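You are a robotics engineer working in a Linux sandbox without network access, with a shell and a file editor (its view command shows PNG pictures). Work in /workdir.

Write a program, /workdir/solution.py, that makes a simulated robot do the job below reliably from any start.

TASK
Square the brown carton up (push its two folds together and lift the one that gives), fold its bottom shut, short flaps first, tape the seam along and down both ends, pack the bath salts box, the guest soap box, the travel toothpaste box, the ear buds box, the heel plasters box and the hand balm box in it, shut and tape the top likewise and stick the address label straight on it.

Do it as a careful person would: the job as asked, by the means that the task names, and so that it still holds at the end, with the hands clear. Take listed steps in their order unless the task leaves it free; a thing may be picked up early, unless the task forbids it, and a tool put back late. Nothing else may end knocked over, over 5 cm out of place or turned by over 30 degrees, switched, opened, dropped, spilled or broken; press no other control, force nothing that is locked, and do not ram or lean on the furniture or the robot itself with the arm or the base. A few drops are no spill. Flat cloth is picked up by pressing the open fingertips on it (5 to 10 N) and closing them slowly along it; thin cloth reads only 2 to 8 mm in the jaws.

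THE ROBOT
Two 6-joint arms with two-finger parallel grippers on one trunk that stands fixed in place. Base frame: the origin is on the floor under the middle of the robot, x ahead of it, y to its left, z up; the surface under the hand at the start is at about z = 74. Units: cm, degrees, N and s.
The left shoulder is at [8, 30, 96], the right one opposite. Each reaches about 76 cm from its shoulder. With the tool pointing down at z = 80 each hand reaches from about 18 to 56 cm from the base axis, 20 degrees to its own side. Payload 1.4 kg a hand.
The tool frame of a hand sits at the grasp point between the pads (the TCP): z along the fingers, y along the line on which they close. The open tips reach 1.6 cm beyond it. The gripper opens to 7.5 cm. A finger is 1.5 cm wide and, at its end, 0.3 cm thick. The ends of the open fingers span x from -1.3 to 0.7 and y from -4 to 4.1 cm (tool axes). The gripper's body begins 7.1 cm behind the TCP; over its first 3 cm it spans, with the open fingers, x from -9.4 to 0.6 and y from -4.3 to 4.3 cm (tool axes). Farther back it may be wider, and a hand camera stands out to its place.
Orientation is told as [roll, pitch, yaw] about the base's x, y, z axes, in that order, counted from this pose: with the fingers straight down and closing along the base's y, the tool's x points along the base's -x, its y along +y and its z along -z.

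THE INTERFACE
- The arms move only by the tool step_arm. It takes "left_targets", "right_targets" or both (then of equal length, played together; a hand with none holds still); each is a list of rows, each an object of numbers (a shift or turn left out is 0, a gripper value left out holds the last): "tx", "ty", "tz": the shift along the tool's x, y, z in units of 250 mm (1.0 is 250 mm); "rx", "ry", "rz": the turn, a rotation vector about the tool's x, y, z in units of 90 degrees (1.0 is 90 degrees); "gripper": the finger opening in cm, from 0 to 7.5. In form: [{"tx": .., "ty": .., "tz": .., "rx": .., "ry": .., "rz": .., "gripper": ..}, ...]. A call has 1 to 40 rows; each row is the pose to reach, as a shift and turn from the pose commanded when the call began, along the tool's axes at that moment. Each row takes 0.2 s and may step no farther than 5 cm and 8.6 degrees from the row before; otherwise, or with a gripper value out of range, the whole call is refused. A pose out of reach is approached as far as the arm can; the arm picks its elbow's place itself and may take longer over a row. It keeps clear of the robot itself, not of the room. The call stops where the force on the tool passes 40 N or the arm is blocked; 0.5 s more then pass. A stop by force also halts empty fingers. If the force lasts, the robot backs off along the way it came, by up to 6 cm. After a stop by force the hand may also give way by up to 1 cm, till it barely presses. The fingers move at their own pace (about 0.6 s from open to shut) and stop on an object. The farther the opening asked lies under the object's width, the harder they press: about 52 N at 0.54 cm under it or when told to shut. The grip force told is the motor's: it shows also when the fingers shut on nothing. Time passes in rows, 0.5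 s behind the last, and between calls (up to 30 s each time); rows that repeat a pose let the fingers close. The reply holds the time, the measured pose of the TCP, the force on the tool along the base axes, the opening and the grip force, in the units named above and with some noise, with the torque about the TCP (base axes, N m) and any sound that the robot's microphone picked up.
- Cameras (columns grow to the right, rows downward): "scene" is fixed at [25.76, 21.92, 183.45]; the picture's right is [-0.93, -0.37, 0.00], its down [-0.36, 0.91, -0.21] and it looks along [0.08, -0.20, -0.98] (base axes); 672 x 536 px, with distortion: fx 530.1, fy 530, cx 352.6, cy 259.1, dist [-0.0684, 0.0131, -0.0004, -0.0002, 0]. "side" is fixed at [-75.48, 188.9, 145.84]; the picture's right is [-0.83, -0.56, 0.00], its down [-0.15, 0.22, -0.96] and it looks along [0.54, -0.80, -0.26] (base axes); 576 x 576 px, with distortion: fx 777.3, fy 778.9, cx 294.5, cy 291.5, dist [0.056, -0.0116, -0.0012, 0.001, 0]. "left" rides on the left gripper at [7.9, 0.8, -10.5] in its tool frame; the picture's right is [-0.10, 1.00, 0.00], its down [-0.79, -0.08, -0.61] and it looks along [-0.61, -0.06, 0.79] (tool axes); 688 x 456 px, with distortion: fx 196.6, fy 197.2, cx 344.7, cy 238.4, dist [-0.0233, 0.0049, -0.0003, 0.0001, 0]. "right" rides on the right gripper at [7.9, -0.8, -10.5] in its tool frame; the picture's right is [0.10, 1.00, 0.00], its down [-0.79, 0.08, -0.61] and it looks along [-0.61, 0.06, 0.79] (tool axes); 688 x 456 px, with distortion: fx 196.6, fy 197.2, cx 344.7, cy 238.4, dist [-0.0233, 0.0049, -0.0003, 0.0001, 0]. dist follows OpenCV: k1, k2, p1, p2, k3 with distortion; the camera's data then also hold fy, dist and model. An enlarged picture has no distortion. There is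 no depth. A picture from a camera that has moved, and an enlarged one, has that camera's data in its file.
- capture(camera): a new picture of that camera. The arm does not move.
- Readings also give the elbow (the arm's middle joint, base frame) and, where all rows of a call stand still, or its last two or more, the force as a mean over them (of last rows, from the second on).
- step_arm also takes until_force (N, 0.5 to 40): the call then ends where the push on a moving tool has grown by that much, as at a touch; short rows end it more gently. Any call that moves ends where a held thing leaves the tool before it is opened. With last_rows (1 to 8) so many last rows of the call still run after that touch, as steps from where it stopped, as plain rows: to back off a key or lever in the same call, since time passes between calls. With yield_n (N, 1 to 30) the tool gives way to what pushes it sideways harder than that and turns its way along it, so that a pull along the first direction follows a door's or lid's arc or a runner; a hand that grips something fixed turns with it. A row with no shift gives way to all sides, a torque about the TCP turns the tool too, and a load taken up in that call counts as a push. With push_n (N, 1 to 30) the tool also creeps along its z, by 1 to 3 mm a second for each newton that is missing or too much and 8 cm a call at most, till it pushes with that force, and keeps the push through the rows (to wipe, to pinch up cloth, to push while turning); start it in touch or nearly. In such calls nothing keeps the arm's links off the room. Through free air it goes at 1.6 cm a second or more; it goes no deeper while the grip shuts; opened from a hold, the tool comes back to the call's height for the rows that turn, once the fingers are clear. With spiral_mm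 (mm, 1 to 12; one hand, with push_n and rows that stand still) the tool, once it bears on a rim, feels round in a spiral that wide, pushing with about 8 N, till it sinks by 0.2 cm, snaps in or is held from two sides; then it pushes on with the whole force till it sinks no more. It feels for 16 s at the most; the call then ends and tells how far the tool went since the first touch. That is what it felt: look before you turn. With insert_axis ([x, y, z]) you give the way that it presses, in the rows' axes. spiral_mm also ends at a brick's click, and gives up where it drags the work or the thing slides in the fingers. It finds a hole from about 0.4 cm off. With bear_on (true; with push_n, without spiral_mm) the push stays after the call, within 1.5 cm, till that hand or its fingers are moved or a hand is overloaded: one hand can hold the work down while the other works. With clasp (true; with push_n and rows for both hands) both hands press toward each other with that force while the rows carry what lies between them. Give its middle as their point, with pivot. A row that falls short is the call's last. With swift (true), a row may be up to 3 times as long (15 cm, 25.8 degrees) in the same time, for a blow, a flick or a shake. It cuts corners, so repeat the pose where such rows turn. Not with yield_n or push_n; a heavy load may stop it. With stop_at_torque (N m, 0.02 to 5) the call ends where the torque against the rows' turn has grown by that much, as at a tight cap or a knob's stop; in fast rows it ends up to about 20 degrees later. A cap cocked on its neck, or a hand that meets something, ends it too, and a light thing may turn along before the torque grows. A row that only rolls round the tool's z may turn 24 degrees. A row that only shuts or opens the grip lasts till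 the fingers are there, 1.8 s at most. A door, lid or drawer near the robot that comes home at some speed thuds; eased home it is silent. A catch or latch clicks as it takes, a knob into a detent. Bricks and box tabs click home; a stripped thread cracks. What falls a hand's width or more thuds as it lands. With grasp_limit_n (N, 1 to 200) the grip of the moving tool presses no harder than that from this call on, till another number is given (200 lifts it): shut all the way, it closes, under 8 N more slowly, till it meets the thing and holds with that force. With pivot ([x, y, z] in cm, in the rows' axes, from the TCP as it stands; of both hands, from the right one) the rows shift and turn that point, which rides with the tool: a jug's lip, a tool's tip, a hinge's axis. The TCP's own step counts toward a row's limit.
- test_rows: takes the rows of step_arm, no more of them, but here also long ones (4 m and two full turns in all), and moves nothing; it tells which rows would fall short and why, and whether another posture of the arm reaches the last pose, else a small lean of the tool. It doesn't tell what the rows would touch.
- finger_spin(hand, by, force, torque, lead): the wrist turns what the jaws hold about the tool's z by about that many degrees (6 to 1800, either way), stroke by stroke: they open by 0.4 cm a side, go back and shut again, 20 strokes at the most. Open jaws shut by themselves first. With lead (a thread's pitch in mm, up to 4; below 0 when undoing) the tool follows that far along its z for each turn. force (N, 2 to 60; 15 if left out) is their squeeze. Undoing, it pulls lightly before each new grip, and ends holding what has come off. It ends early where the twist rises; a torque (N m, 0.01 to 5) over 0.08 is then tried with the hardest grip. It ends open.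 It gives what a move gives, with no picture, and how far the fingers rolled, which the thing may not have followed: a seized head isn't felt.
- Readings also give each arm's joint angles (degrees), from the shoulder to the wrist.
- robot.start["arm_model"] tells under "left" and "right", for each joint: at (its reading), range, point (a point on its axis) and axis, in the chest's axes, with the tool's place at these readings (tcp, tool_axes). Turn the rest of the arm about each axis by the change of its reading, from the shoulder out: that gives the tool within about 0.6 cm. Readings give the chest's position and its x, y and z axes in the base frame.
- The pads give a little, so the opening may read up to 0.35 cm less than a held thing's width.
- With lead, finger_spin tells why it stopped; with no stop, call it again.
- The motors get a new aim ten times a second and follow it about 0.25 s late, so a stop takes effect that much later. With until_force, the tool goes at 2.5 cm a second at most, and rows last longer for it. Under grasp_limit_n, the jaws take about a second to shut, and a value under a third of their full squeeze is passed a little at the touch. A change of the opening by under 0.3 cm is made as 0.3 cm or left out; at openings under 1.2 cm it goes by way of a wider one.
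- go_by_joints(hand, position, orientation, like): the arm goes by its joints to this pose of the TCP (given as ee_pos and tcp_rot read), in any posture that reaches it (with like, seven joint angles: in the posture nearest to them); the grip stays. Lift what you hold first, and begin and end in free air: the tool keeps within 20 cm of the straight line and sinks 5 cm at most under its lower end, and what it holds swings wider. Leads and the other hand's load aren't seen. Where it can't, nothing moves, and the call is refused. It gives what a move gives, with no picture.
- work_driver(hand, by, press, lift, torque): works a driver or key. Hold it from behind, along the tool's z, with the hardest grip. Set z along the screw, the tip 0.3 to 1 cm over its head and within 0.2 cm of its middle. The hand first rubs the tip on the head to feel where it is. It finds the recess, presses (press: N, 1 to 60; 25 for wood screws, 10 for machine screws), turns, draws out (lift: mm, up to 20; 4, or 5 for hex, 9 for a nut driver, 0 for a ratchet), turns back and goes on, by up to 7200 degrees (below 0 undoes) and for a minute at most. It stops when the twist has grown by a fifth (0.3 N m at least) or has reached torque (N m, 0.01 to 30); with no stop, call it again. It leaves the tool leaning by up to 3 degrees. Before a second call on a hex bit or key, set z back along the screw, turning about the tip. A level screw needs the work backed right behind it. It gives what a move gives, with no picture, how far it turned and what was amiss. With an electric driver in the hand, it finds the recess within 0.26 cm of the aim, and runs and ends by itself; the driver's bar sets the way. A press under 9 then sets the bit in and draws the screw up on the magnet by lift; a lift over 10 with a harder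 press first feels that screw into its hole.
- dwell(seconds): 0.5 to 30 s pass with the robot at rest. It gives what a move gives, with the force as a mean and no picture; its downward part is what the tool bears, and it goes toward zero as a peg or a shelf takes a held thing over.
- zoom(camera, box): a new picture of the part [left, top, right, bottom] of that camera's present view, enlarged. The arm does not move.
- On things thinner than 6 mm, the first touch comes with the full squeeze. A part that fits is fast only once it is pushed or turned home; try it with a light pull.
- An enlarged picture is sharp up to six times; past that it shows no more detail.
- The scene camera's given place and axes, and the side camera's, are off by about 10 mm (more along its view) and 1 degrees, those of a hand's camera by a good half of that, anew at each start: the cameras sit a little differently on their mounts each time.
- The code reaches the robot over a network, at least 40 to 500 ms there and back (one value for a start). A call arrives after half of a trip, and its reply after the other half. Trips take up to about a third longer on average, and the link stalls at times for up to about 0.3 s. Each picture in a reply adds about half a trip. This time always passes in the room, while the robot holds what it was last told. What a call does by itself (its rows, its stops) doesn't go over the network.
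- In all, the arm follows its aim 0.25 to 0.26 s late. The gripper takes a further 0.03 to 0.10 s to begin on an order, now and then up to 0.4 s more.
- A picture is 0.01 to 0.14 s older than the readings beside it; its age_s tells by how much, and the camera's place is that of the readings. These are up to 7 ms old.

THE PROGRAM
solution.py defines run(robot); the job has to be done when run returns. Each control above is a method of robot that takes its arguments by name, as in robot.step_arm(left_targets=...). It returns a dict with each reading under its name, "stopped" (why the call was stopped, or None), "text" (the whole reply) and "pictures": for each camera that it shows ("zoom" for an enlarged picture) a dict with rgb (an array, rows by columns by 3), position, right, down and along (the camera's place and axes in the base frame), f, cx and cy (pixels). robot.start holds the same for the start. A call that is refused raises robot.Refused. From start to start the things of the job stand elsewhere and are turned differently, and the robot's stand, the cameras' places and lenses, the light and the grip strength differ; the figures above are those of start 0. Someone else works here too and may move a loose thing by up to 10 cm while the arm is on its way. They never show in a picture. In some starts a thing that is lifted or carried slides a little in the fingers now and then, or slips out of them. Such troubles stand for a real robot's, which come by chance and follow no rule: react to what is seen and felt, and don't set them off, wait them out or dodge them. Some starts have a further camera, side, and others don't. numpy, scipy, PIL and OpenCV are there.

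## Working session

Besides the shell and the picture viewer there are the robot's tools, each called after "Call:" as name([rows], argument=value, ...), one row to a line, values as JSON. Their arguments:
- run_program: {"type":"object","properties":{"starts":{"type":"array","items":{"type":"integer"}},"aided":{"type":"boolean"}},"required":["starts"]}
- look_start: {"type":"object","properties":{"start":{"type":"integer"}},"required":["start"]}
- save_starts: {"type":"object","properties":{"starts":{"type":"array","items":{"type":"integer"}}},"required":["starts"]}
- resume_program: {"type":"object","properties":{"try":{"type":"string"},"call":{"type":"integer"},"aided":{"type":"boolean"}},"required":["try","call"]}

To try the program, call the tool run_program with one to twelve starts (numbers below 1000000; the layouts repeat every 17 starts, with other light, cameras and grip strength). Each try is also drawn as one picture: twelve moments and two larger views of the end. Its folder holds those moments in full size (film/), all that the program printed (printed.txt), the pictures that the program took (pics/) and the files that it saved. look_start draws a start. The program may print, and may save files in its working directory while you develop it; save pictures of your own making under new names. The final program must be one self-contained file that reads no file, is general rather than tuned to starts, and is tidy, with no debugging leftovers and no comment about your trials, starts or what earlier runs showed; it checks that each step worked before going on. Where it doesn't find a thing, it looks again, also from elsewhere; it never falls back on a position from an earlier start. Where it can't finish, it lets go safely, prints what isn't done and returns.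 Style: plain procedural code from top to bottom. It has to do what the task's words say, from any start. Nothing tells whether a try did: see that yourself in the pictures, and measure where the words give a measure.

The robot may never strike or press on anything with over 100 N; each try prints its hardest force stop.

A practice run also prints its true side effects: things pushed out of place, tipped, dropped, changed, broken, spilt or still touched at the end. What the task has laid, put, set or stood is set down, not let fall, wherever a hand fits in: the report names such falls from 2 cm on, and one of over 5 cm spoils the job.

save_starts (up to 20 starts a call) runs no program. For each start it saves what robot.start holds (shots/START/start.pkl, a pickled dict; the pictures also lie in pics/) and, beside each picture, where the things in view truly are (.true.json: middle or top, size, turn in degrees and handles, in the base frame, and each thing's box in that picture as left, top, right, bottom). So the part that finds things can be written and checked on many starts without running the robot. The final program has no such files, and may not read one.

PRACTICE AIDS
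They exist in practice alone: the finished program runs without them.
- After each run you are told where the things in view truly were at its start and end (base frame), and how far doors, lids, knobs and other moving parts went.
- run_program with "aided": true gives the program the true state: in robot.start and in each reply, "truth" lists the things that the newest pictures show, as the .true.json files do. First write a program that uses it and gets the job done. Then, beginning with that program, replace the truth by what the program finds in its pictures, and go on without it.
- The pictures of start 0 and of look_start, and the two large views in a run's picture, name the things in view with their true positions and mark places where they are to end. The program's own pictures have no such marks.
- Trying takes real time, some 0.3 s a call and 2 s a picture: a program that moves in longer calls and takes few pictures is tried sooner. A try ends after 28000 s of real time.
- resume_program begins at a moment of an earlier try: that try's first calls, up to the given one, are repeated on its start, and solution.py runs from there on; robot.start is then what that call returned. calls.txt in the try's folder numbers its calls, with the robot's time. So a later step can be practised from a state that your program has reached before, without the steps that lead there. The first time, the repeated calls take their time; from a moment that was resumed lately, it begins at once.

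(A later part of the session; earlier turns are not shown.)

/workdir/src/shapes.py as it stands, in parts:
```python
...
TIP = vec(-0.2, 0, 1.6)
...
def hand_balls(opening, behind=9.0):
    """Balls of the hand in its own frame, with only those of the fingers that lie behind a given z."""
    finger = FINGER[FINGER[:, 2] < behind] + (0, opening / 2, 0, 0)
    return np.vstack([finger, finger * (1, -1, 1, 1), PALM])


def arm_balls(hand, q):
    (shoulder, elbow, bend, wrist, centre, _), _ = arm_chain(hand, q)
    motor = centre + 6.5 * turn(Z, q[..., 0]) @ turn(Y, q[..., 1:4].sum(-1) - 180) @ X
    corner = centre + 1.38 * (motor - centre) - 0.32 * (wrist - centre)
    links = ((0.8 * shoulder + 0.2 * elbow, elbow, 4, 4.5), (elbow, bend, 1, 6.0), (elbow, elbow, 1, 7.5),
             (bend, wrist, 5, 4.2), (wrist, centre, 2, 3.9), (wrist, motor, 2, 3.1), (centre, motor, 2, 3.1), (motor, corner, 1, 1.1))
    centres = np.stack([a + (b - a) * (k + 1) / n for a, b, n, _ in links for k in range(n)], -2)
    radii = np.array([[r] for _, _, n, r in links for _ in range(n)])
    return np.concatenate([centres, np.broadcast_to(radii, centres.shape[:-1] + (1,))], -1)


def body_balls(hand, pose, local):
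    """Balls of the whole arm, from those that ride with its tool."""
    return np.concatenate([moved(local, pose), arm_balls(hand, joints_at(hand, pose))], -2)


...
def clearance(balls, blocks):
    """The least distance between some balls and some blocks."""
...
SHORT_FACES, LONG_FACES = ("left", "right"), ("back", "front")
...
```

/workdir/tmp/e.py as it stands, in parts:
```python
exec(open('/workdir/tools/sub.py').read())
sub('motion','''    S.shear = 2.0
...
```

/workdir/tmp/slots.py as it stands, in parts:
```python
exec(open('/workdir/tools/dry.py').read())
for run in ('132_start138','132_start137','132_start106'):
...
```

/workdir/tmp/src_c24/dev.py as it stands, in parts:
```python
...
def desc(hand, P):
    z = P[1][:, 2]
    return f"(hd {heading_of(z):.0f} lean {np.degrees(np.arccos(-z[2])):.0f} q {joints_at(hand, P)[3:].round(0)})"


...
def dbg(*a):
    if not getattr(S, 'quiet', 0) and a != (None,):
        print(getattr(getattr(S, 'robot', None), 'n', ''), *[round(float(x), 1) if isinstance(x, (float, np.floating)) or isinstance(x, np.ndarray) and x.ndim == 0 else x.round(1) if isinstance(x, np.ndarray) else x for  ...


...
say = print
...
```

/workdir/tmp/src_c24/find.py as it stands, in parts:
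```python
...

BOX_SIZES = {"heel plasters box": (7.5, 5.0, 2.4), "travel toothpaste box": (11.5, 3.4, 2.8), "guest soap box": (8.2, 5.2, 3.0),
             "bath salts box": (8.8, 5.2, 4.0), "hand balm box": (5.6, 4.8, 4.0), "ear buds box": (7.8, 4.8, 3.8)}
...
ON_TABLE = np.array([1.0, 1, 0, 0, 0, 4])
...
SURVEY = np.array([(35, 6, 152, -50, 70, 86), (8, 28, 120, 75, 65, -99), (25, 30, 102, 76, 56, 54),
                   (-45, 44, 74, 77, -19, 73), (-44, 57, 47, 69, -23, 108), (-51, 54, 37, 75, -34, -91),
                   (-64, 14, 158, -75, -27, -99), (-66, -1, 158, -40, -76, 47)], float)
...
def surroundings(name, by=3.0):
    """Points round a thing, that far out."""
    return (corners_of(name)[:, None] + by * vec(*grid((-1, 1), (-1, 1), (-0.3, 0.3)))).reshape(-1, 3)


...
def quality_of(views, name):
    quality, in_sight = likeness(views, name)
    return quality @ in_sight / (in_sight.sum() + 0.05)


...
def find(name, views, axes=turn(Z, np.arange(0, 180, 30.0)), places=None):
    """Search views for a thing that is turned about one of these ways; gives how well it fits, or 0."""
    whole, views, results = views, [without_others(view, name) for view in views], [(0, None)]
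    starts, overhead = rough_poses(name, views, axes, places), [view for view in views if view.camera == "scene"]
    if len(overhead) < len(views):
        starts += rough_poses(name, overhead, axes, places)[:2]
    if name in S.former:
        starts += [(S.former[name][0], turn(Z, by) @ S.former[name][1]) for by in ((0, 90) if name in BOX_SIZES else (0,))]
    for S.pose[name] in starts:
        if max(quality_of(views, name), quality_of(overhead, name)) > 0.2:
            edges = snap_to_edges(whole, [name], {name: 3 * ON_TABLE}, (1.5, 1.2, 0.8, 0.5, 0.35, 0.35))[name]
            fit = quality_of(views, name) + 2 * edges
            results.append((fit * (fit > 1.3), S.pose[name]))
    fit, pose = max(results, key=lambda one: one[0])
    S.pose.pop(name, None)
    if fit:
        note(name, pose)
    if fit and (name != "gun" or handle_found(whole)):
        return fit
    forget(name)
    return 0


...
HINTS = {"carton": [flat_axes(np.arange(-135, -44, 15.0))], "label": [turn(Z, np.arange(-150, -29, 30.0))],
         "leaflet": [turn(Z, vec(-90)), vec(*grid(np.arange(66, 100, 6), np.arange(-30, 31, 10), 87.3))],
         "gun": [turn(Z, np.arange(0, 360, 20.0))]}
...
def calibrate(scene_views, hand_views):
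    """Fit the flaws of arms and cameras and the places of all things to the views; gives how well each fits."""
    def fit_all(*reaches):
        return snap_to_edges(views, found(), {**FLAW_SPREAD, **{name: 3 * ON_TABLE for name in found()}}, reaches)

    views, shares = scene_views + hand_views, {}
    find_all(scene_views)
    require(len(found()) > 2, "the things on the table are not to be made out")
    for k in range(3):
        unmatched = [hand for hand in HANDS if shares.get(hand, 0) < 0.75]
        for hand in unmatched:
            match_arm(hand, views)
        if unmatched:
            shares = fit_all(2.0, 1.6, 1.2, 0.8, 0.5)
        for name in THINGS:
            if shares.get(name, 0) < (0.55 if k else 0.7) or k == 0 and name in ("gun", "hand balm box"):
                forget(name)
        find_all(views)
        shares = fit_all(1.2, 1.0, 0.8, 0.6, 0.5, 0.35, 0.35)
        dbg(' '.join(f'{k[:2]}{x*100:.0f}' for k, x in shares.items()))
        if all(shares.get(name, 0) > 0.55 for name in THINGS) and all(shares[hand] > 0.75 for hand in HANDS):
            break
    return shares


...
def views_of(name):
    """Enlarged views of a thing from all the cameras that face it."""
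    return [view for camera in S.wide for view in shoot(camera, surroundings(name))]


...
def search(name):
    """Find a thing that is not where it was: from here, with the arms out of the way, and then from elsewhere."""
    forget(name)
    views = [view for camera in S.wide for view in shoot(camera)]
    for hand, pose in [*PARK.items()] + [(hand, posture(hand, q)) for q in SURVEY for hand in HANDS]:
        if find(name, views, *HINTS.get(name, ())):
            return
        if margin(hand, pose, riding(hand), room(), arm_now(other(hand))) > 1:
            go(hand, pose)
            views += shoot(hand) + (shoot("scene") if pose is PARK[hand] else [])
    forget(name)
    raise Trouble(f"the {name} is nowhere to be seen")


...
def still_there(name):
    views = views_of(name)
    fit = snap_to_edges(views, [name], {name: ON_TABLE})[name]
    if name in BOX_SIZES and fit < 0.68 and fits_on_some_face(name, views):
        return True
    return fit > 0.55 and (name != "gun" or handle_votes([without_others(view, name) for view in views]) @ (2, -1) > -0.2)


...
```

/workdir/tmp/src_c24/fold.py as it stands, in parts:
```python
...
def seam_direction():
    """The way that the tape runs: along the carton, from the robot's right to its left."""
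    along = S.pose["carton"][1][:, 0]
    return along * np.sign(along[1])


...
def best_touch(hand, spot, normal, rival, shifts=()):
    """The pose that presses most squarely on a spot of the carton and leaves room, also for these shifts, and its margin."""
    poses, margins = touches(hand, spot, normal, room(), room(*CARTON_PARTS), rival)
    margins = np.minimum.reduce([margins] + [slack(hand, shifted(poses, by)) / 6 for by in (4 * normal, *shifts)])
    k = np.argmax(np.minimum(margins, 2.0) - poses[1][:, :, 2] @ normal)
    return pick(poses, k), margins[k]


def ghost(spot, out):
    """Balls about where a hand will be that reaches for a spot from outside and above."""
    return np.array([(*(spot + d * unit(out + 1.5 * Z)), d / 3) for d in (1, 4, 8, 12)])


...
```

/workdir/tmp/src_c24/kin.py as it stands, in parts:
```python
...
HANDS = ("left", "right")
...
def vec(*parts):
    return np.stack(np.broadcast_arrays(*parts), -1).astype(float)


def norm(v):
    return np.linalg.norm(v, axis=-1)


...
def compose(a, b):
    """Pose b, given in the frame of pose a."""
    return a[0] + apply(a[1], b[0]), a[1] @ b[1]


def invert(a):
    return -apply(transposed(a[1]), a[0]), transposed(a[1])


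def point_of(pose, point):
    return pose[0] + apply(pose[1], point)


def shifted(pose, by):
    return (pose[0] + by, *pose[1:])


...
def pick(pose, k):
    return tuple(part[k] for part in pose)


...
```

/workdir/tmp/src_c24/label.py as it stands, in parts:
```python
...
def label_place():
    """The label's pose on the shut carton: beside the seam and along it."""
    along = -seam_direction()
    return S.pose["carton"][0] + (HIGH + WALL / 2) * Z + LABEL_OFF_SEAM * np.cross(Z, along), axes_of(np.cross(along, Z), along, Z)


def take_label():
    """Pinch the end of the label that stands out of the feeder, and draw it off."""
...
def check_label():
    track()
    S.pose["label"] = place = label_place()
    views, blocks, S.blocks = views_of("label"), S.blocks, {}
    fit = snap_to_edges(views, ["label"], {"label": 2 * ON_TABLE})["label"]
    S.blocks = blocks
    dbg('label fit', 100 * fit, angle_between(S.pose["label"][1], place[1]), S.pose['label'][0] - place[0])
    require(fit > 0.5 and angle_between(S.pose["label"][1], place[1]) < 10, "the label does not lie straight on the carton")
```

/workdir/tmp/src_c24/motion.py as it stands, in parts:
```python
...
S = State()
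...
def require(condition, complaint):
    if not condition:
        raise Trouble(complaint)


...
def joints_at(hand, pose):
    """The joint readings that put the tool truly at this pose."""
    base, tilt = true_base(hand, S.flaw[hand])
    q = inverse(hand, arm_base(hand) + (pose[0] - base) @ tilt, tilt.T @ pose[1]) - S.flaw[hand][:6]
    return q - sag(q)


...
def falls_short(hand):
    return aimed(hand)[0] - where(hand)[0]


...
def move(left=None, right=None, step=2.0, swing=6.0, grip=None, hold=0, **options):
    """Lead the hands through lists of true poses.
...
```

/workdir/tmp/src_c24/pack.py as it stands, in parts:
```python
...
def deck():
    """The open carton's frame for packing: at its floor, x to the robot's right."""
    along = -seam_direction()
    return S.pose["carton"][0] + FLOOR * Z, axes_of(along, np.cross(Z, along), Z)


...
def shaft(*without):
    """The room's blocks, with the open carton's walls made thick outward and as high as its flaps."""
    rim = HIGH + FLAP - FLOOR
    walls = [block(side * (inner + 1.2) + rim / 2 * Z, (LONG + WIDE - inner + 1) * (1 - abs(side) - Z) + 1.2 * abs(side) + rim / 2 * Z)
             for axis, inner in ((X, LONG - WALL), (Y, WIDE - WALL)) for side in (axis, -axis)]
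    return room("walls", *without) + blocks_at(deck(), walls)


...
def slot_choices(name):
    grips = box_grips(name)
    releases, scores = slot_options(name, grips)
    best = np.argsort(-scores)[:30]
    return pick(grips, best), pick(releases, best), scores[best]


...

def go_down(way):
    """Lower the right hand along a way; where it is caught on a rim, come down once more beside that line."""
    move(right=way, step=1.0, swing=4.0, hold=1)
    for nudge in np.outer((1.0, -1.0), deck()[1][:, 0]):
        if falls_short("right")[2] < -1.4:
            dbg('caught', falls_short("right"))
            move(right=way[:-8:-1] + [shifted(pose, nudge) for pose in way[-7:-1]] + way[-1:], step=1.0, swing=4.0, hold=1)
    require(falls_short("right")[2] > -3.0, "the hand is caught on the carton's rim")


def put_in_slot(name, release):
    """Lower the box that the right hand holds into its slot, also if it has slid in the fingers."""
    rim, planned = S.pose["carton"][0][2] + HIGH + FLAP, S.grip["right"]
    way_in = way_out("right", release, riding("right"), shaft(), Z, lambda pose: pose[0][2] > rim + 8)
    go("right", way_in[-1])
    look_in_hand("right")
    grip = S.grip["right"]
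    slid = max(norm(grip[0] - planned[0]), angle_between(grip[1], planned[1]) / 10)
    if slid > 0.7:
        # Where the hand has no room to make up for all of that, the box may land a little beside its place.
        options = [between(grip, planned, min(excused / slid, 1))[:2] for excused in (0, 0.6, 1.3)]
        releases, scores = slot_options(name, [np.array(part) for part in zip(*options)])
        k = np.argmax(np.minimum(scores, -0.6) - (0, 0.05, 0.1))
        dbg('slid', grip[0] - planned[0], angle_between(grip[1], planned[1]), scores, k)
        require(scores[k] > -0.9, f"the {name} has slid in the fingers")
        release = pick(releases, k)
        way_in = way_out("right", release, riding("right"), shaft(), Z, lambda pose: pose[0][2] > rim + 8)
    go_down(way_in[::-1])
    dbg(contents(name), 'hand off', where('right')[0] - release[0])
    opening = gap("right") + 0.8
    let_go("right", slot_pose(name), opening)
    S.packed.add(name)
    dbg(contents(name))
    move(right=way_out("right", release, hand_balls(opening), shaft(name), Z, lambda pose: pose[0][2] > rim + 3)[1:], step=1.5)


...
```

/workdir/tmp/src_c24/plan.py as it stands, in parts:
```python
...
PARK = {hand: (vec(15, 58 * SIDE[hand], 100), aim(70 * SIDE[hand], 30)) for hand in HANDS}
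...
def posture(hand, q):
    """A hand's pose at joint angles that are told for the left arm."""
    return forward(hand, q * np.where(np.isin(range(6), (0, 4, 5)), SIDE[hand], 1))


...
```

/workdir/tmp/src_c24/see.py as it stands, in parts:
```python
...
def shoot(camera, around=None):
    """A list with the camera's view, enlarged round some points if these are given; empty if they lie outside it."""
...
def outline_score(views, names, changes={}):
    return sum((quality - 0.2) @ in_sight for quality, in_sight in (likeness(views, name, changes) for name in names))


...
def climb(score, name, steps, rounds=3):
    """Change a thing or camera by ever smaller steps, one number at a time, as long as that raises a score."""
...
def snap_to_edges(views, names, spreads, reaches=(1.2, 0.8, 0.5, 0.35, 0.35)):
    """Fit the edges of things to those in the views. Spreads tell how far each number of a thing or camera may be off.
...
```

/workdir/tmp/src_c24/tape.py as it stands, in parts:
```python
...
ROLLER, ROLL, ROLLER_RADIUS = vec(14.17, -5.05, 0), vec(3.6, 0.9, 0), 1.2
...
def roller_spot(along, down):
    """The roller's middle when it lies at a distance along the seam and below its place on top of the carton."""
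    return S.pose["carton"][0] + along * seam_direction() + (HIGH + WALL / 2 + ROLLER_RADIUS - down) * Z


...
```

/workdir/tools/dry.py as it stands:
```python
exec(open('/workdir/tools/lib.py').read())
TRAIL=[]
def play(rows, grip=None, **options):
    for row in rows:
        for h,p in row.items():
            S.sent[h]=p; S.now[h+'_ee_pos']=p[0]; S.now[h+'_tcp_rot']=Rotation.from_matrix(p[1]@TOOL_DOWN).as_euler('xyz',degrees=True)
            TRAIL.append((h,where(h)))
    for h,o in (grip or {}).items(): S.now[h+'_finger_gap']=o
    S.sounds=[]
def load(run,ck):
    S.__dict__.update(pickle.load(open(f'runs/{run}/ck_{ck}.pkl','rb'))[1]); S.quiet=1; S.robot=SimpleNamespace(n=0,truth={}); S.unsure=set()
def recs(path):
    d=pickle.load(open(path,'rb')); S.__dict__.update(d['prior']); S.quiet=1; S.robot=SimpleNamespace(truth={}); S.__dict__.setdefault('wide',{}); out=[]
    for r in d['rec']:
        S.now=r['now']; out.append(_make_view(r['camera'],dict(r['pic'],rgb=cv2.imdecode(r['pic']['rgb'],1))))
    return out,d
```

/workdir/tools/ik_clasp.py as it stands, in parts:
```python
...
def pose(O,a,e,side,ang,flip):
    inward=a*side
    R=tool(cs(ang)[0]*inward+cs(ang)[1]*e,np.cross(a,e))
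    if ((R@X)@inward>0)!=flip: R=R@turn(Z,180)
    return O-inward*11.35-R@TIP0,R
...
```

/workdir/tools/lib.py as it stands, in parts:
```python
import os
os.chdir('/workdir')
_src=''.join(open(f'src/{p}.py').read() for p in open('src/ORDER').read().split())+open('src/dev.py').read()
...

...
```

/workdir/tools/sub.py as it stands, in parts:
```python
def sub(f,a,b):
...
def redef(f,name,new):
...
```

```bash
cd /workdir; export OMP_NUM_THREADS=1; cat > tmp/slots2.py <<'E'
exec(open('/workdir/tools/dry.py').read())
import glob
new=arm_balls
old=lambda h,q:new(h,q)[...,:-1,:]
for k,name in ((1,'travel toothpaste box'),(2,'guest soap box'),(0,'heel plasters box')):
  for run in sorted(glob.glob('runs/132_*')):
    run=run[5:]
    try: load(run,10+k)
    except Exception: continue
    log=open(f'runs/{run}/log.txt').read(); i=log.find('pack '+name); j=log.find('hand off',i)
    out=[run[9:],log[j+9:log.find('\n',j)]]
    for f in (old,new):
        arm_balls=f
        g,r,s=slot_choices(name)
        b=new('right',joints_at('right',pick(r,0)))
        out+=[np.round(s[0],2),np.round(point_of(pick(g,0),TIP)[0],1),desc('right',pick(r,0)),'c %.2f'%clearance(b[-1:],shaft(name))]
    say(*out)
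E
python3 tmp/slots2.py
```

```text
106 [-0.  -0.3 -0.2] -0.21 1.4 (hd 124 lean 18 q [ 52. -19. -91.]) c -1.29 -0.48 0.0 (hd 115 lean 24 q [ 47. -25. -92.]) c -0.48
134 [2.3 0.9 1.1] 0.02 -1.4 (hd 124 lean 36 q [ 47. -35. -96.]) c -0.24 -0.0 1.4 (hd 133 lean 19 q [ 46. -16.  77.]) c 0.10
135 [-0.1 -0.2 -0.2] -0.1 0.0 (hd 123 lean 24 q [ 46. -26. -91.]) c -0.07 -0.1 0.0 (hd 123 lean 24 q [ 46. -26. -91.]) c -0.07
137 [2.3 0.9 1. ] 0.02 -1.4 (hd 124 lean 36 q [ 47. -37. -95.]) c -0.10 -0.0 1.4 (hd 134 lean 19 q [ 46. -17.  78.]) c 0.24
138 [ 0.  -0.1 -0.1] 0.01 -1.4 (hd 124 lean 36 q [ 49. -37. -95.]) c -0.22 -0.0 1.4 (hd 134 lean 19 q [ 48. -18.  78.]) c 0.13
139 [-0.1  0.  -0.1] -0.19 -1.4 (hd 120 lean 36 q [  48.  -37. -104.]) c -0.04 -0.19 -1.4 (hd 120 lean 36 q [  48.  -37. -104.]) c -0.04
149 [ 0.  -0.2 -0.3] -0.19 -1.4 (hd 120 lean 36 q [ 48. -37. -99.]) c -0.07 -0.19 -1.4 (hd 120 lean 36 q [ 48. -37. -99.]) c -0.07
150 [ 0.  -0.1 -0. ] -0.04 -1.4 (hd 124 lean 36 q [ 49. -36. -94.]) c -0.30 -0.06 0.0 (hd 129 lean 25 q [ 48. -22.  79.]) c 0.24
205 [2.5 1.1 0.9] 0.02 -1.4 (hd 124 lean 36 q [ 47. -37. -95.]) c -0.09 -0.0 1.4 (hd 134 lean 19 q [ 46. -17.  78.]) c 0.25
208 [-0.2  0.1  0. ] -0.21 1.4 (hd 125 lean 18 q [ 52. -19. -91.]) c -1.24 -0.45 0.0 (hd 116 lean 24 q [ 48. -25. -92.]) c -0.42
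209 [-0.  -0.2  0.1] -0.14 0.0 (hd 122 lean 24 q [ 49. -25. -93.]) c -0.50 -0.29 -1.4 (hd 119 lean 36 q [ 50. -36. -97.]) c -0.21
214 [-0.1 -0.1  0.1] -0.08 0.0 (hd 129 lean 25 q [ 52. -24. -90.]) c -1.05 -0.19 -1.4 (hd 120 lean 36 q [ 48. -36. -94.]) c 0.03
106 [-0.3  0.2 -0.3] -0.23 -0.9 (hd -75 lean 24 q [51. 24. 86.]) c -0.66 -0.53 -1.7 (hd -77 lean 18 q [52. 18. 85.]) c -0.39
134 [0.5 0.2 0.3] -0.06 0.0 (hd -73 lean 36 q [44. 37. 88.]) c -0.83 -0.07 0.0 (hd -75 lean 31 q [44. 31. 85.]) c 0.04
135 [ 0.   0.2 -0.1] 0.02 0.0 (hd -75 lean 31 q [47. 29. 87.]) c -0.67 -0.21 0.0 (hd -70 lean 30 q [42. 29. 86.]) c -0.13
137 [0.9 0.7 0.3] 0.1 0.0 (hd -74 lean 36 q [44. 35. 91.]) c -1.04 -0.18 0.0 (hd -76 lean 31 q [44. 29. 88.]) c -0.13
138 [1.  0.5 0.3] -0.16 0.0 (hd -73 lean 36 q [45. 35. 89.]) c -1.11 -0.21 0.0 (hd -70 lean 30 q [40. 29. 86.]) c 0.37
139 [ 0.   0.1 -0.1] -0.08 0.0 (hd -75 lean 31 q [49. 29. 77.]) c -0.78 -0.23 -0.9 (hd -71 lean 24 q [45. 23. 76.]) c 0.23
149 [ 0.1  0.1 -0.2] -0.11 0.0 (hd -74 lean 31 q [48. 30. 82.]) c -0.63 -0.21 0.0 (hd -69 lean 30 q [43. 29. 82.]) c -0.09
150 [-0.2  0.3 -0.2] -0.21 0.0 (hd -69 lean 30 q [41. 30. 87.]) c 0.42 -0.21 0.0 (hd -69 lean 30 q [41. 30. 87.]) c 0.42
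205 [1.  0.4 0.3] -0.09 0.0 (hd -73 lean 36 q [44. 35. 89.]) c -0.88 -0.1 0.0 (hd -75 lean 31 q [44. 29. 86.]) c -0.01
208 [-0.4 -0.  -0.6] -0.22 -0.9 (hd -73 lean 24 q [50. 23. 85.]) c -0.63 -0.51 -1.7 (hd -75 lean 18 q [51. 18. 84.]) c -0.38
209 [-0.3  0.  -0.2] -0.2 -0.9 (hd -78 lean 25 q [51. 24. 83.]) c -0.61 -0.23 -0.9 (hd -72 lean 24 q [47. 24. 83.]) c -0.10
214 [ 0.1  0.5 -0. ] -0.11 0.0 (hd -75 lean 31 q [49. 30. 88.]) c -0.93 -0.24 -0.9 (hd -72 lean 24 q [45. 24. 86.]) c 0.10
106 [-0.3 -0.  -0.1] 0.51 0.0 (hd -39 lean 41 q [15. 34. 87.]) c 0.20 0.15 0.0 (hd -36 lean 42 q [ 9. 34. 87.]) c 0.35
134 [-0.2  0.  -0.2] 0.49 0.7 (hd -43 lean 46 q [ 5. 42. 89.]) c 1.60 0.49 0.7 (hd -43 lean 46 q [ 5. 42. 89.]) c 1.60
135 [-0.   0.1 -0. ] 0.6 0.0 (hd -38 lean 41 q [ 8. 33. 88.]) c 1.58 0.6 0.0 (hd -38 lean 41 q [ 8. 33. 88.]) c 1.58
137 [-0.2  0.1 -0.1] 0.41 0.7 (hd -43 lean 46 q [ 4. 41. 90.]) c 1.63 0.41 0.7 (hd -43 lean 46 q [ 4. 41. 90.]) c 1.63
138 [-0.1  0.1 -0.1] 0.51 0.7 (hd -42 lean 46 q [ 6. 40. 90.]) c 1.32 0.51 0.7 (hd -42 lean 46 q [ 6. 40. 90.]) c 1.32
139 [-0.1  0.  -0.1] 0.6 0.0 (hd -38 lean 41 q [ 9. 34. 79.]) c 1.33 0.6 0.0 (hd -38 lean 41 q [ 9. 34. 79.]) c 1.33
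149 [0.  0.1 0. ] 0.58 0.0 (hd -38 lean 41 q [ 9. 34. 85.]) c 1.46 0.58 0.0 (hd -38 lean 41 q [ 9. 34. 85.]) c 1.46
150 [-0.2  0.2 -0.1] 0.55 0.0 (hd -38 lean 41 q [ 6. 35. 89.]) c 2.29 0.55 0.0 (hd -38 lean 41 q [ 6. 35. 89.]) c 2.29
205 [-0.1  0.  -0.2] 0.4 0.7 (hd -43 lean 46 q [ 5. 41. 90.]) c 1.63 0.4 0.7 (hd -43 lean 46 q [ 5. 41. 90.]) c 1.63
208 [-0.1  0.2  0.1] 0.56 0.0 (hd -38 lean 41 q [14. 34. 86.]) c 0.25 0.21 0.0 (hd -35 lean 42 q [ 9. 34. 86.]) c 0.40
209 [0.  0.2 0. ] 0.65 0.0 (hd -38 lean 41 q [11. 34. 85.]) c 0.91 0.65 0.0 (hd -38 lean 41 q [11. 34. 85.]) c 0.91
214 [-0.1  0.  -0. ] 0.63 0.0 (hd -38 lean 41 q [10. 35. 89.]) c 1.24 0.63 0.0 (hd -38 lean 41 q [10. 35. 89.]) c 1.24
```

```bash
cd /workdir; export OMP_NUM_THREADS=1; cat > tmp/slots3.py <<'E'
exec(open('/workdir/tools/dry.py').read())
import glob
new=arm_balls
old=lambda h,q:new(h,q)[...,:-1,:]
for k,name in ((1,'travel toothpaste box'),(2,'guest soap box')):
  for run in sorted(glob.glob('runs/132_*')):
    run=run[5:]
    try: load(run,10+k)
    except Exception: continue
    log=open(f'runs/{run}/log.txt').read(); i=log.find('pack '+name); j=log.find('hand off',i)
    out=[run[9:],log[j+9:log.find('\n',j)]]
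    for f in (old,new):
        arm_balls=f
        g,r,s=slot_choices(name)
        b=new('right',joints_at('right',pick(r,0)))
        P=point_of(invert(deck()),b[:,:3])
        out+=['| centre',np.round(P[-6],1),'motor',np.round(P[-2],1),'corner',np.round(P[-1],1)] if f is old else ['| new',np.round(P[-2],1),np.round(P[-1],1)]
    say(*out, np.round([S.flaps.get((f,'top'),0) for f in LONG_FACES]))
E
python3 tmp/slots3.py
```

```text
106 [-0.  -0.3 -0.2] | centre [-1.1 -0.8 20.4] motor [-1.   5.6 19.5] corner [-0.9  7.7 16.8] | new [-0.3  4.7 19.5] [-0.3  6.9 16.9] [0. 0.]
134 [2.3 0.9 1.1] | centre [ 0.4 -2.  19.4] motor [ 0.9  4.5 18.6] corner [ 1.1  6.6 16. ] | new [ 6.9  4.2 17.4] [ 7.4  6.3 14.7] [0. 0.]
135 [-0.1 -0.2 -0.2] | centre [-0.8 -2.3 20.3] motor [-0.5  4.2 19.7] corner [-0.4  6.5 17.2] | new [-0.5  4.2 19.7] [-0.4  6.5 17.2] [0. 0.]
137 [2.3 0.9 1. ] | centre [ 0.8 -2.1 19.3] motor [ 1.4  4.3 18.5] corner [ 1.6  6.5 15.8] | new [ 7.4  4.1 17.3] [ 7.9  6.1 14.6] [0. 0.]
138 [ 0.  -0.1 -0.1] | centre [ 1.  -1.9 19.3] motor [ 1.6  4.5 18.3] corner [ 1.8  6.6 15.6] | new [ 7.6  4.2 17.1] [ 8.1  6.3 14.4] [0. 0.]
139 [-0.1  0.  -0.1] | centre [ 1.2 -2.1 19.1] motor [ 1.9  4.3 18.3] corner [ 2.1  6.4 15.6] | new [ 1.9  4.3 18.3] [ 2.1  6.4 15.6] [0. 0.]
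149 [ 0.  -0.2 -0.3] | centre [ 1.1 -2.  19.3] motor [ 1.8  4.4 18.4] corner [ 2.   6.5 15.7] | new [ 1.8  4.4 18.4] [ 2.   6.5 15.7] [0. 0.]
150 [ 0.  -0.1 -0. ] | centre [ 0.6 -1.8 19.3] motor [ 1.1  4.6 18.4] corner [ 1.3  6.7 15.7] | new [ 7.3  4.2 15.9] [ 7.8  6.1 13.1] [0. 0.]
205 [2.5 1.1 0.9] | centre [ 0.8 -2.1 19.3] motor [ 1.3  4.3 18.5] corner [ 1.5  6.5 15.9] | new [ 7.4  4.  17.3] [ 7.9  6.1 14.6] [0. 0.]
208 [-0.2  0.1  0. ] | centre [-1.  -0.9 20.4] motor [-0.8  5.6 19.5] corner [-0.7  7.6 16.8] | new [-0.2  4.6 19.4] [-0.   6.8 16.8] [0. 0.]
209 [-0.  -0.2  0.1] | centre [-0.7 -1.7 20.3] motor [-0.5  4.7 19.5] corner [-0.4  6.9 16.9] | new [ 2.2  4.6 18. ] [ 2.4  6.6 15.3] [0. 0.]
214 [-0.1 -0.1  0.1] | centre [-1.1 -1.1 20.2] motor [-0.9  5.3 19.3] corner [-0.8  7.4 16.6] | new [ 1.8  4.3 18.2] [ 2.   6.4 15.5] [0. 0.]
106 [-0.3  0.2 -0.3] | centre [ 2.6 -0.  20.8] motor [ 3.1  6.4 20.1] corner [ 3.2  8.6 17.5] | new [ 4.3  6.4 20.4] [ 4.5  8.6 17.8] [0. 0.]
134 [0.5 0.2 0.3] | centre [-1.5 -1.2 20.1] motor [-1.4  5.3 19.8] corner [-1.3  7.7 17.4] | new [ 0.8  5.4 20.7] [ 1.   7.8 18.2] [0. 0.]
135 [ 0.   0.2 -0.1] | centre [ 1.4 -0.5 20.5] motor [ 2.   5.9 20. ] corner [ 2.3  8.2 17.5] | new [ 2.   5.  20.5] [ 2.3  7.4 18.1] [0. 0.]
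137 [0.9 0.7 0.3] | centre [-1.1 -1.3 20. ] motor [-1.1  5.2 19.7] corner [-1.   7.6 17.2] | new [ 1.1  5.3 20.5] [ 1.3  7.7 18.1] [0. 0.]
138 [1.  0.5 0.3] | centre [-0.9 -1.  20. ] motor [-0.7  5.4 19.6] corner [-0.6  7.8 17.1] | new [ 1.5  4.6 20.8] [ 1.7  7.1 18.5] [0. 0.]
139 [ 0.   0.1 -0.1] | centre [ 1.2 -0.3 20.4] motor [ 1.7  6.2 20. ] corner [ 1.9  8.4 17.4] | new [ 2.9  5.2 20.8] [ 3.2  7.7 18.4] [0. 0.]
149 [ 0.1  0.1 -0.2] | centre [ 1.1 -0.3 20.6] motor [ 1.6  6.2 20.1] corner [ 1.8  8.5 17.6] | new [ 1.7  5.3 20.5] [ 1.9  7.7 18.1] [0. 0.]
150 [-0.2  0.3 -0.2] | centre [ 0.5 -1.9 20.8] motor [ 1.   4.6 20.9] corner [ 1.2  7.1 18.6] | new [ 1.   4.6 20.9] [ 1.2  7.1 18.6] [0. 0.]
205 [1.  0.4 0.3] | centre [-1.2 -1.3 20.1] motor [-1.   5.2 19.8] corner [-0.9  7.6 17.3] | new [ 1.2  5.3 20.6] [ 1.4  7.7 18.2] [0. 0.]
208 [-0.4 -0.  -0.6] | centre [ 2.7 -0.  20.8] motor [ 3.3  6.4 20.2] corner [ 3.5  8.6 17.6] | new [ 4.5  6.4 20.4] [ 4.8  8.6 17.8] [0. 0.]
209 [-0.3  0.  -0.2] | centre [ 2.5  0.1 20.9] motor [ 3.2  6.5 20.2] corner [ 3.4  8.7 17.6] | new [ 3.2  5.5 20.6] [ 3.4  7.9 18.1] [0. 0.]
214 [ 0.1  0.5 -0. ] | centre [ 1.1 -0.3 20.4] motor [ 1.6  6.1 19.9] corner [ 1.8  8.4 17.3] | new [ 2.8  5.2 20.8] [ 3.1  7.6 18.3] [0. 0.]
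```

```bash
cd /workdir; export OMP_NUM_THREADS=1; python3 - <<'E'
exec(open('/workdir/tools/sub.py').read())
sub('shapes','(motor, corner, 1, 1.1)','(motor, corner, 1, 0.85)')
redef('pack','go_down','''
def go_down(way):
    """Lower the right hand along a way; where it is caught on a rim, come down once more beside that line."""
    move(right=way, step=1.0, swing=4.0, hold=1)
    for nudge, back in ((-Y, 4), (X, 7), (-X, 7)):
        if max(-falls_short("right")[2], norm(falls_short("right")) - 0.3) > 1.4:
            dbg('caught', falls_short("right"))
            beside = [shifted(pose, deck()[1] @ nudge) for pose in way[-back:-1]]
            move(right=way[-back:][::-1] + beside + way[-1:], step=1.0, swing=4.0, hold=1)
    require(falls_short("right")[2] > -3.0, "the hand is caught on the carton's rim")
''')
sub('find','''k == 0 and name in ("gun", "hand balm box")''','''k == 0 and name in ("gun", "label", "hand balm box")''')
sub('find','''    views = views_of(name)
    fit = snap_to_edges(views, [name], {name: ON_TABLE})[name]
''','''    views = views_of(name)
    if name == "label":
        climb(lambda changes: outline_score(views, [name], changes), name, ON_TABLE)
    fit = snap_to_edges(views, [name], {name: ON_TABLE})[name]
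''')
sub('find','''    for S.pose[name] in starts:
        if max(quality_of(views, name), quality_of(overhead, name)) > 0.2:''','''    for S.pose[name] in starts:
        in_feeder = name in BOX_SIZES and clearance(np.r_[S.pose[name][0], 0][None], S.blocks.get("label", [])) < 0
        if not in_feeder and max(quality_of(views, name), quality_of(overhead, name)) > 0.2:''')
sub('find','''    for hand, pose in [*PARK.items()] + [(hand, posture(hand, q)) for q in SURVEY for hand in HANDS]:
        if find(name, views, *HINTS.get(name, ())):
            return
''','''    for hand, pose in [*PARK.items()] + [(hand, posture(hand, q)) for q in SURVEY for hand in HANDS]:
        if find(name, views, *HINTS.get(name, ())) > 1.9 * (pose is PARK[hand]):
            return
        S.pose.pop(name, None)
''')
sub('label','''views, blocks, S.blocks = views_of("label"), S.blocks, {}''','''views, blocks, S.blocks = shoot("scene", surroundings("label")), S.blocks, {}''')
E
grep -n "def climb" -A22 src/see.py; grep -n "def accept" -A20 src/see.py; grep -n "def others_than" -A8 src/see.py; grep -n "def touches" -A16 src/fold.py; grep -n "def shoot" -A24 src/see.py; sed -i 's/for k,name in ((1,.travel toothpaste box.),(2,.guest soap box.),(0,.heel plasters box.))/for k,name in ((1,"travel toothpaste box"),(2,"guest soap box"))/' tmp/slots2.py; python3 tmp/slots2.py | cut -c1-22,66-
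```

```text
221:def climb(score, name, steps, rounds=3):
222-    """Change a thing or camera by ever smaller steps, one number at a time, as long as that raises a score."""
223-    change = np.zeros(len(steps))
224-    best = score({name: change})
225-    for moves in [np.diag(steps)[np.nonzero(steps)] / 2 ** k for k in range(rounds)]:
226-        for _ in range(8):
227-            before = best
228-            for trial in (*moves, *-moves):
229-                value = score({name: change + trial})
230-                if value > best:
231-                    best, change = value, change + trial
232-            if best == before:
233-                break
234-    accept({name: change})
235-    return best
236-
237-
238-def obstructed(eye, points, blocks):
239-    """For each point and block, whether the block lies in the way from the eye to the point."""
240-    places, axes, halves = blocks
241-    start = apply(transposed(axes), eye - places)
242-    way = np.einsum("nj,mjk->nmk", points - eye, axes)
243-    way[abs(way) < 1e-9] = 1e-9
210:def accept(changes):
211-    for name, change in changes.items():
212-        if name in S.flaw:
213-            S.flaw[name] = S.flaw[name] + change
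214-            continue
215-        pose, shear, angles = changed(name, change)
216-        if name == "carton":
217-            S.shear, S.flaps = shear, dict(zip(FLAPS, angles))
218-        note(name, pose)
219-
220-
221-def climb(score, name, steps, rounds=3):
222-    """Change a thing or camera by ever smaller steps, one number at a time, as long as that raises a score."""
223-    change = np.zeros(len(steps))
224-    best = score({name: change})
225-    for moves in [np.diag(steps)[np.nonzero(steps)] / 2 ** k for k in range(rounds)]:
226-        for _ in range(8):
227-            before = best
228-            for trial in (*moves, *-moves):
229-                value = score({name: change + trial})
230-                if value > best:
281:def others_than(name):
282-    """The blocks that may hide a thing."""
283-    return [np.array(part) for part in zip(*room(*CARTON_PARTS if name == "carton" else [name])[1:])]
284-
285-
286-def edge_matches(view, name, changes, reach, others):
287-    """Where the picture has an edge near each point in sight: its number, the edge's place and normal, and its pixels to a cm."""
288-    k, line, contrast, normal, scale = edge_profiles(view, name, changes, reach, others)
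289-    peaks = (contrast >= np.roll(contrast, 1, 1)) & (contrast >= np.roll(contrast, -1, 1)) & (contrast > 0.03)
59:def touches(hand, spot, normal, touched, blocks, rival, R=ORIENTATIONS, opening=0.0):
60-    """All poses with the fingertips at a spot on some blocks' face, and their margins."""
61-    R = R[R[:, :, 2] @ normal < -0.25]
62-    poses = spot - R @ TIP_BALL, R
63-    return poses, np.minimum(margin(hand, poses, hand_balls(opening, 1.0), blocks, rival),
64-                             3 * clearance(moved(hand_balls(opening, -1.0), poses), touched))
65-
66-
67-def best_touch(hand, spot, normal, rival, shifts=()):
68-    """The pose that presses most squarely on a spot of the carton and leaves room, also for these shifts, and its margin."""
69-    poses, margins = touches(hand, spot, normal, room(), room(*CARTON_PARTS), rival)
70-    margins = np.minimum.reduce([margins] + [slack(hand, shifted(poses, by)) / 6 for by in (4 * normal, *shifts)])
71-    k = np.argmax(np.minimum(margins, 2.0) - poses[1][:, :, 2] @ normal)
72-    return pick(poses, k), margins[k]
73-
74-
75-def ghost(spot, out):
109:def shoot(camera, around=None):
110-    """A list with the camera's view, enlarged round some points if these are given; empty if they lie outside it."""
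111-    if around is None:
112-        return [make_view(camera, S.robot.capture(camera=camera)["pictures"][camera])]
113-    q = None if camera == "scene" else inverse(camera, *read_pose(camera))
114-    pixels, depth = project(lens_of(S.wide[camera]), camera_pose(camera, q), around)
115-    size = np.array(S.wide[camera]["rgb"].shape[1::-1])
116-    middle, half = (pixels.min(0) + pixels.max(0)) / 2, np.maximum(np.ptp(pixels, axis=0) / 2, size / 12)
117-    low, high = np.clip([middle - half, middle + half], 0, size).astype(int)
118-    if (high - low).min() < 30 or depth.max() < 5:
119-        return []
120-    return [make_view(camera, S.robot.zoom(camera=camera, box=[*map(int, low), *map(int, high)])["pictures"]["zoom"])]
121-
122-
123-def sample(image, pixels):
124-    return cv2.remap(image, pixels.astype(np.float32), None, cv2.INTER_LINEAR, borderMode=cv2.BORDER_REPLICATE)
125-
126-
127-def share_of(view, colours):
128-    """For each coarse pixel, how sure it is to have one of these colours."""
129-    if colours not in view.shares:
130-        view.shares[colours] = view.colours @ np.array([entry[0] in colours for entry in PALETTE], np.float32)
131-    return view.shares[colours]
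132-
133-
106 [-0.  -0.3 -0.2] -) c -1.04 -0.46 0.0 (hd 115 lean 24 q [ 47. -25. -92.]) c -0.23
134 [2.3 0.9 1.1] 0.02 0.01 -0.0 1.4 (hd 133 lean 19 q [ 46. -16.  77.]) c 0.35
135 [-0.1 -0.2 -0.2] - c 0.18 -0.1 0.0 (hd 123 lean 24 q [ 46. -26. -91.]) c 0.18
137 [2.3 0.9 1. ] 0.02 0.15 0.02 -1.4 (hd 124 lean 36 q [ 47. -37. -95.]) c 0.15
138 [ 0.  -0.1 -0.1] 0) c 0.03 -0.0 1.4 (hd 134 lean 19 q [ 48. -18.  78.]) c 0.38
139 [-0.1  0.  -0.1] -04.]) c 0.21 -0.19 -1.4 (hd 120 lean 36 q [  48.  -37. -104.]) c 0.21
149 [ 0.  -0.2 -0.3] -]) c 0.18 -0.19 -1.4 (hd 120 lean 36 q [ 48. -37. -99.]) c 0.18
150 [ 0.  -0.1 -0. ] -]) c -0.05 -0.06 1.4 (hd 134 lean 19 q [ 48. -16.  80.]) c 0.26
205 [2.5 1.1 0.9] 0.02 0.16 0.02 -1.4 (hd 124 lean 36 q [ 47. -37. -95.]) c 0.16
208 [-0.2  0.1  0. ] -) c -0.99 -0.45 0.0 (hd 116 lean 24 q [ 48. -25. -92.]) c -0.17
209 [-0.  -0.2  0.1] -) c -0.25 -0.19 -1.4 (hd 119 lean 36 q [ 50. -36. -97.]) c 0.04
214 [-0.1 -0.1  0.1] -) c -0.80 -0.09 0.0 (hd 122 lean 24 q [ 47. -25. -90.]) c -0.02
106 [-0.3  0.2 -0.3] -c -0.41 -0.47 -0.9 (hd -75 lean 24 q [51. 24. 86.]) c -0.41
134 [0.5 0.2 0.3] -0.0.58 -0.07 0.0 (hd -75 lean 31 q [44. 31. 85.]) c 0.29
135 [ 0.   0.2 -0.1] 0-0.42 -0.21 0.0 (hd -70 lean 30 q [42. 29. 86.]) c 0.12
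137 [0.9 0.7 0.3] 0.1 9 0.03 0.0 (hd -76 lean 31 q [44. 29. 88.]) c 0.12
138 [1.  0.5 0.3] -0.1.86 -0.17 0.0 (hd -75 lean 31 q [45. 29. 86.]) c 0.00
139 [ 0.   0.1 -0.1] - -0.53 -0.21 0.0 (hd -70 lean 30 q [44. 29. 77.]) c 0.00
149 [ 0.1  0.1 -0.2] - -0.38 -0.21 0.0 (hd -69 lean 30 q [43. 29. 82.]) c 0.16
150 [-0.2  0.3 -0.2] - 0.67 -0.21 0.0 (hd -69 lean 30 q [41. 30. 87.]) c 0.67
205 [1.  0.4 0.3] -0.0.63 -0.1 0.0 (hd -75 lean 31 q [44. 29. 86.]) c 0.24
208 [-0.4 -0.  -0.6] -c -0.38 -0.44 -0.9 (hd -73 lean 24 q [50. 23. 85.]) c -0.38
209 [-0.3  0.  -0.2] - -0.36 -0.23 -0.9 (hd -72 lean 24 q [47. 24. 83.]) c 0.15
214 [ 0.1  0.5 -0. ] - -0.68 -0.21 0.0 (hd -70 lean 30 q [45. 30. 88.]) c -0.14
```

```bash
cd /workdir; export OMP_NUM_THREADS=1; cat > tmp/lab.py <<'E'
exec(open('/workdir/tools/dry.py').read())
import glob
relocate=stayed=lambda n:None; shoot=lambda *a:[]; quality_of=lambda *a:0
dbg=lambda *a:None
for run in sorted(glob.glob('runs/132_*'))+sorted(glob.glob('runs/130_*'))[:3]:
    run=run[5:]
    try: load(run,19)
    except Exception: continue
    take_label()
    target = label_place()
    pose = compose(shifted(target, 1.3 * Z), S.grip["left"])
    wipe = [target[1] @ vec(x, y - 2.5, 0) for x, y in ((0, 4.8), (2.4, 4.8), (2.4, -4.8), (0, -4.8), (0, 4.8), (-2.4, 4.8), (-2.4, -4.8))]
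    hold = roller_spot(8.3, ROLLER_RADIUS - 0.5) + 5.3 * target[1][:, 0]
    out=[run]
    for g in (0,1):
        rival=np.vstack([body_balls("left", pose, hand_balls(2))]+[ghost(hold-wipe[2], seam_direction()) + (0,0,0,1.5)]*g)
        press, least = best_touch("right", point_of(target, vec(0, 2.5, 0.5)), Z, rival, wipe)
        spots=[shifted(press, by) for by in wipe]
        rv = np.vstack([body_balls("right", shifted(p, up * Z), hand_balls(3.0)) + (0, 0, 0, 1) for p in spots for up in (0, 18 / 3.5)])
        hp,hl=best_touch("left", hold, Z, rv)
        out+=['|',round(least,1),desc('right',press),round(hl,1),desc('left',hp)]
    say(*out)
E
python3 tmp/lab.py
```

```text
132_start106 | 2.7 (hd 28 lean 24 q [48. -3. 39.]) -0.6 (hd 12 lean 72 q [ 24. -71.  48.]) | 2.0 (hd 83 lean 60 q [ 35. -57.  11.]) 0.3 (hd -63 lean 48 q [ -16.   16. -108.])
132_start134 | 2.1 (hd 0 lean 12 q [57.  5. 84.]) 1.7 (hd -42 lean 60 q [-31. -14.  72.]) | 2.1 (hd 94 lean 48 q [ 50. -47. -54.]) 2.0 (hd -42 lean 60 q [-27. -12.  43.])
132_start135 | 2.2 (hd 0 lean 12 q [51.  2. 95.]) 2.0 (hd -28 lean 60 q [-19. -32.  54.]) | 1.9 (hd 80 lean 36 q [ 49. -35. -12.]) 2.0 (hd -69 lean 60 q [-36.  15.  88.])
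132_start138 | 2.2 (hd 0 lean 24 q [36.  9. 86.]) 1.5 (hd 0 lean 60 q [ 11. -53.  39.]) | 2.0 (hd 83 lean 60 q [ 22. -57.  12.]) 0.2 (hd -63 lean 48 q [ -15.   18. -107.])
132_start139 | 3.0 (hd 0 lean 12 q [57.  4. 91.]) 1.5 (hd -42 lean 60 q [-35. -16.  64.]) | 1.9 (hd 94 lean 48 q [ 53. -48. -76.]) 1.9 (hd -28 lean 60 q [-26. -31.  52.])
132_start149 | 2.1 (hd 0 lean 24 q [40.  9. 83.]) 1.5 (hd 0 lean 60 q [ 13. -54.  39.]) | 2.0 (hd 83 lean 60 q [ 27. -57.   9.]) 0.3 (hd -63 lean 48 q [ -14.   16. -107.])
132_start150 | 2.1 (hd 0 lean 24 q [36. 11. 88.]) 1.5 (hd 0 lean 60 q [ 11. -53.  13.]) | 2.0 (hd 83 lean 60 q [ 22. -56.  14.]) 0.3 (hd -63 lean 48 q [ -15.   17. -104.])
132_start208 | 2.6 (hd 28 lean 24 q [49. -3. 39.]) -0.6 (hd 12 lean 72 q [ 24. -71.  47.]) | 2.0 (hd 83 lean 60 q [ 35. -57.  11.]) 0.3 (hd -63 lean 48 q [ -16.   17. -109.])
132_start209 | 2.4 (hd 28 lean 24 q [39. -3. 67.]) 1.3 (hd 0 lean 60 q [ 11. -51.  24.]) | 2.0 (hd 83 lean 60 q [ 29. -56.  10.]) 0.5 (hd -55 lean 60 q [-44.   4. 110.])
132_start214 | 2.0 (hd 0 lean 12 q [61.  5. 87.]) 1.7 (hd -42 lean 60 q [-41. -19.  66.]) | 2.1 (hd 94 lean 48 q [ 54. -47. -50.]) 1.8 (hd -31 lean 48 q [-14. -25.  78.])
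```

```bash
cd /workdir; for s in 106 208 138 134 149 209; do echo == $s; awk '/ label /{f=1} f' runs/132_start$s/log.txt | grep -E "press|wiped|first_good|thud" | cut -c1-250 | head -8; done
```

```text
== 106
887 press 2.7 (hd 28 lean 24 q [48. -3. 39.])
892 pressed th=87.6 bt=90 fb=90 ft=90 lt=90 rt=90 [52.4, -0.8, 79.2] -28.0 90
892 first_good 3 1.0
892 press 1.0 (hd -55 lean 60 q [-40.  25. -86.])
897 wiped th=87.6 bt=90 fb=90 ft=90 lb=90 lt=90 rt=90 [52.4, -0.8, 79.2] -28.0 90
915 first_good 1 55.6
== 208
926 press 2.6 (hd 28 lean 24 q [49. -3. 39.])
931 pressed th=87.6 bb=90 bt=90 fb=90 ft=90 lt=90 rb=90 [52.4, -0.9, 79.2] -27.0 90
931 first_good 3 1.0
931 press 1.0 (hd -55 lean 60 q [-39.  25. -87.])
936 wiped th=87.6 bt=90 fb=90 ft=90 lb=90 lt=90 [52.4, -0.8, 79.2] -27.0 90
945 first_good 1 55.0
== 138
997 press 2.2 (hd 0 lean 24 q [36.  9. 86.])
1002 pressed th=88.1 bt=90 fb=90 ft=90 lt=90 rt=90 [52.3, -0.6, 79.2] -26.0 90
1002 first_good 3 1.2
1002 press 1.2 (hd 0 lean 60 q [  8. -52.  25.])
1007 wiped th=88.1 bt=90 ft=90 lb=90 lt=90 rt=90 [52.3, -0.6, 79.2] -26.0 90
  [call 1009 heard: thud]
1026 first_good 1 60.7
== 134
875 press 2.1 (hd 0 lean 12 q [57.  5. 84.])
880 pressed th=88.1 bt=90 fb=90 ft=90 lt=90 rb=90 rt=90 [52.4, -1.3, 79.2] -28.0 90
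880 first_good 2 1.9
880 press 1.9 (hd -42 lean 60 q [-29. -11.  43.])
885 wiped th=88.1 bt=90 ft=90 lb=90 lt=90 rt=90 [52.4, -1.2, 79.2] -28.0 90
895 first_good 1 51.6
== 149
1004 press 2.1 (hd 0 lean 24 q [40.  9. 83.])
1009 pressed th=88.2 bt=90 fb=90 ft=90 lt=90 rt=90 [52.4, -1.3, 79.2] -27.0 90
1009 first_good 3 1.2
1009 press 1.2 (hd 0 lean 60 q [ 10. -54.  26.])
1014 wiped th=88.2 bt=90 ft=90 lb=90 lt=90 rt=90 [52.4, -1.3, 79.2] -27.0 90
1024 first_good 1 44.8
== 209
1005 press 2.4 (hd 28 lean 24 q [39. -3. 67.])
1010 pressed th=88.1 bt=90 fb=90 ft=90 lt=90 rt=90 [52.2, -1.1, 79.2] -28.0 90
1010 first_good 2 1.5
1010 press 1.5 (hd 0 lean 60 q [  7. -51.  39.])
1015 wiped th=88.1 bt=90 ft=90 lb=90 lt=90 rt=90 [52.1, -1.0, 79.2] -28.0 90
1025 first_good 1 54.9
```

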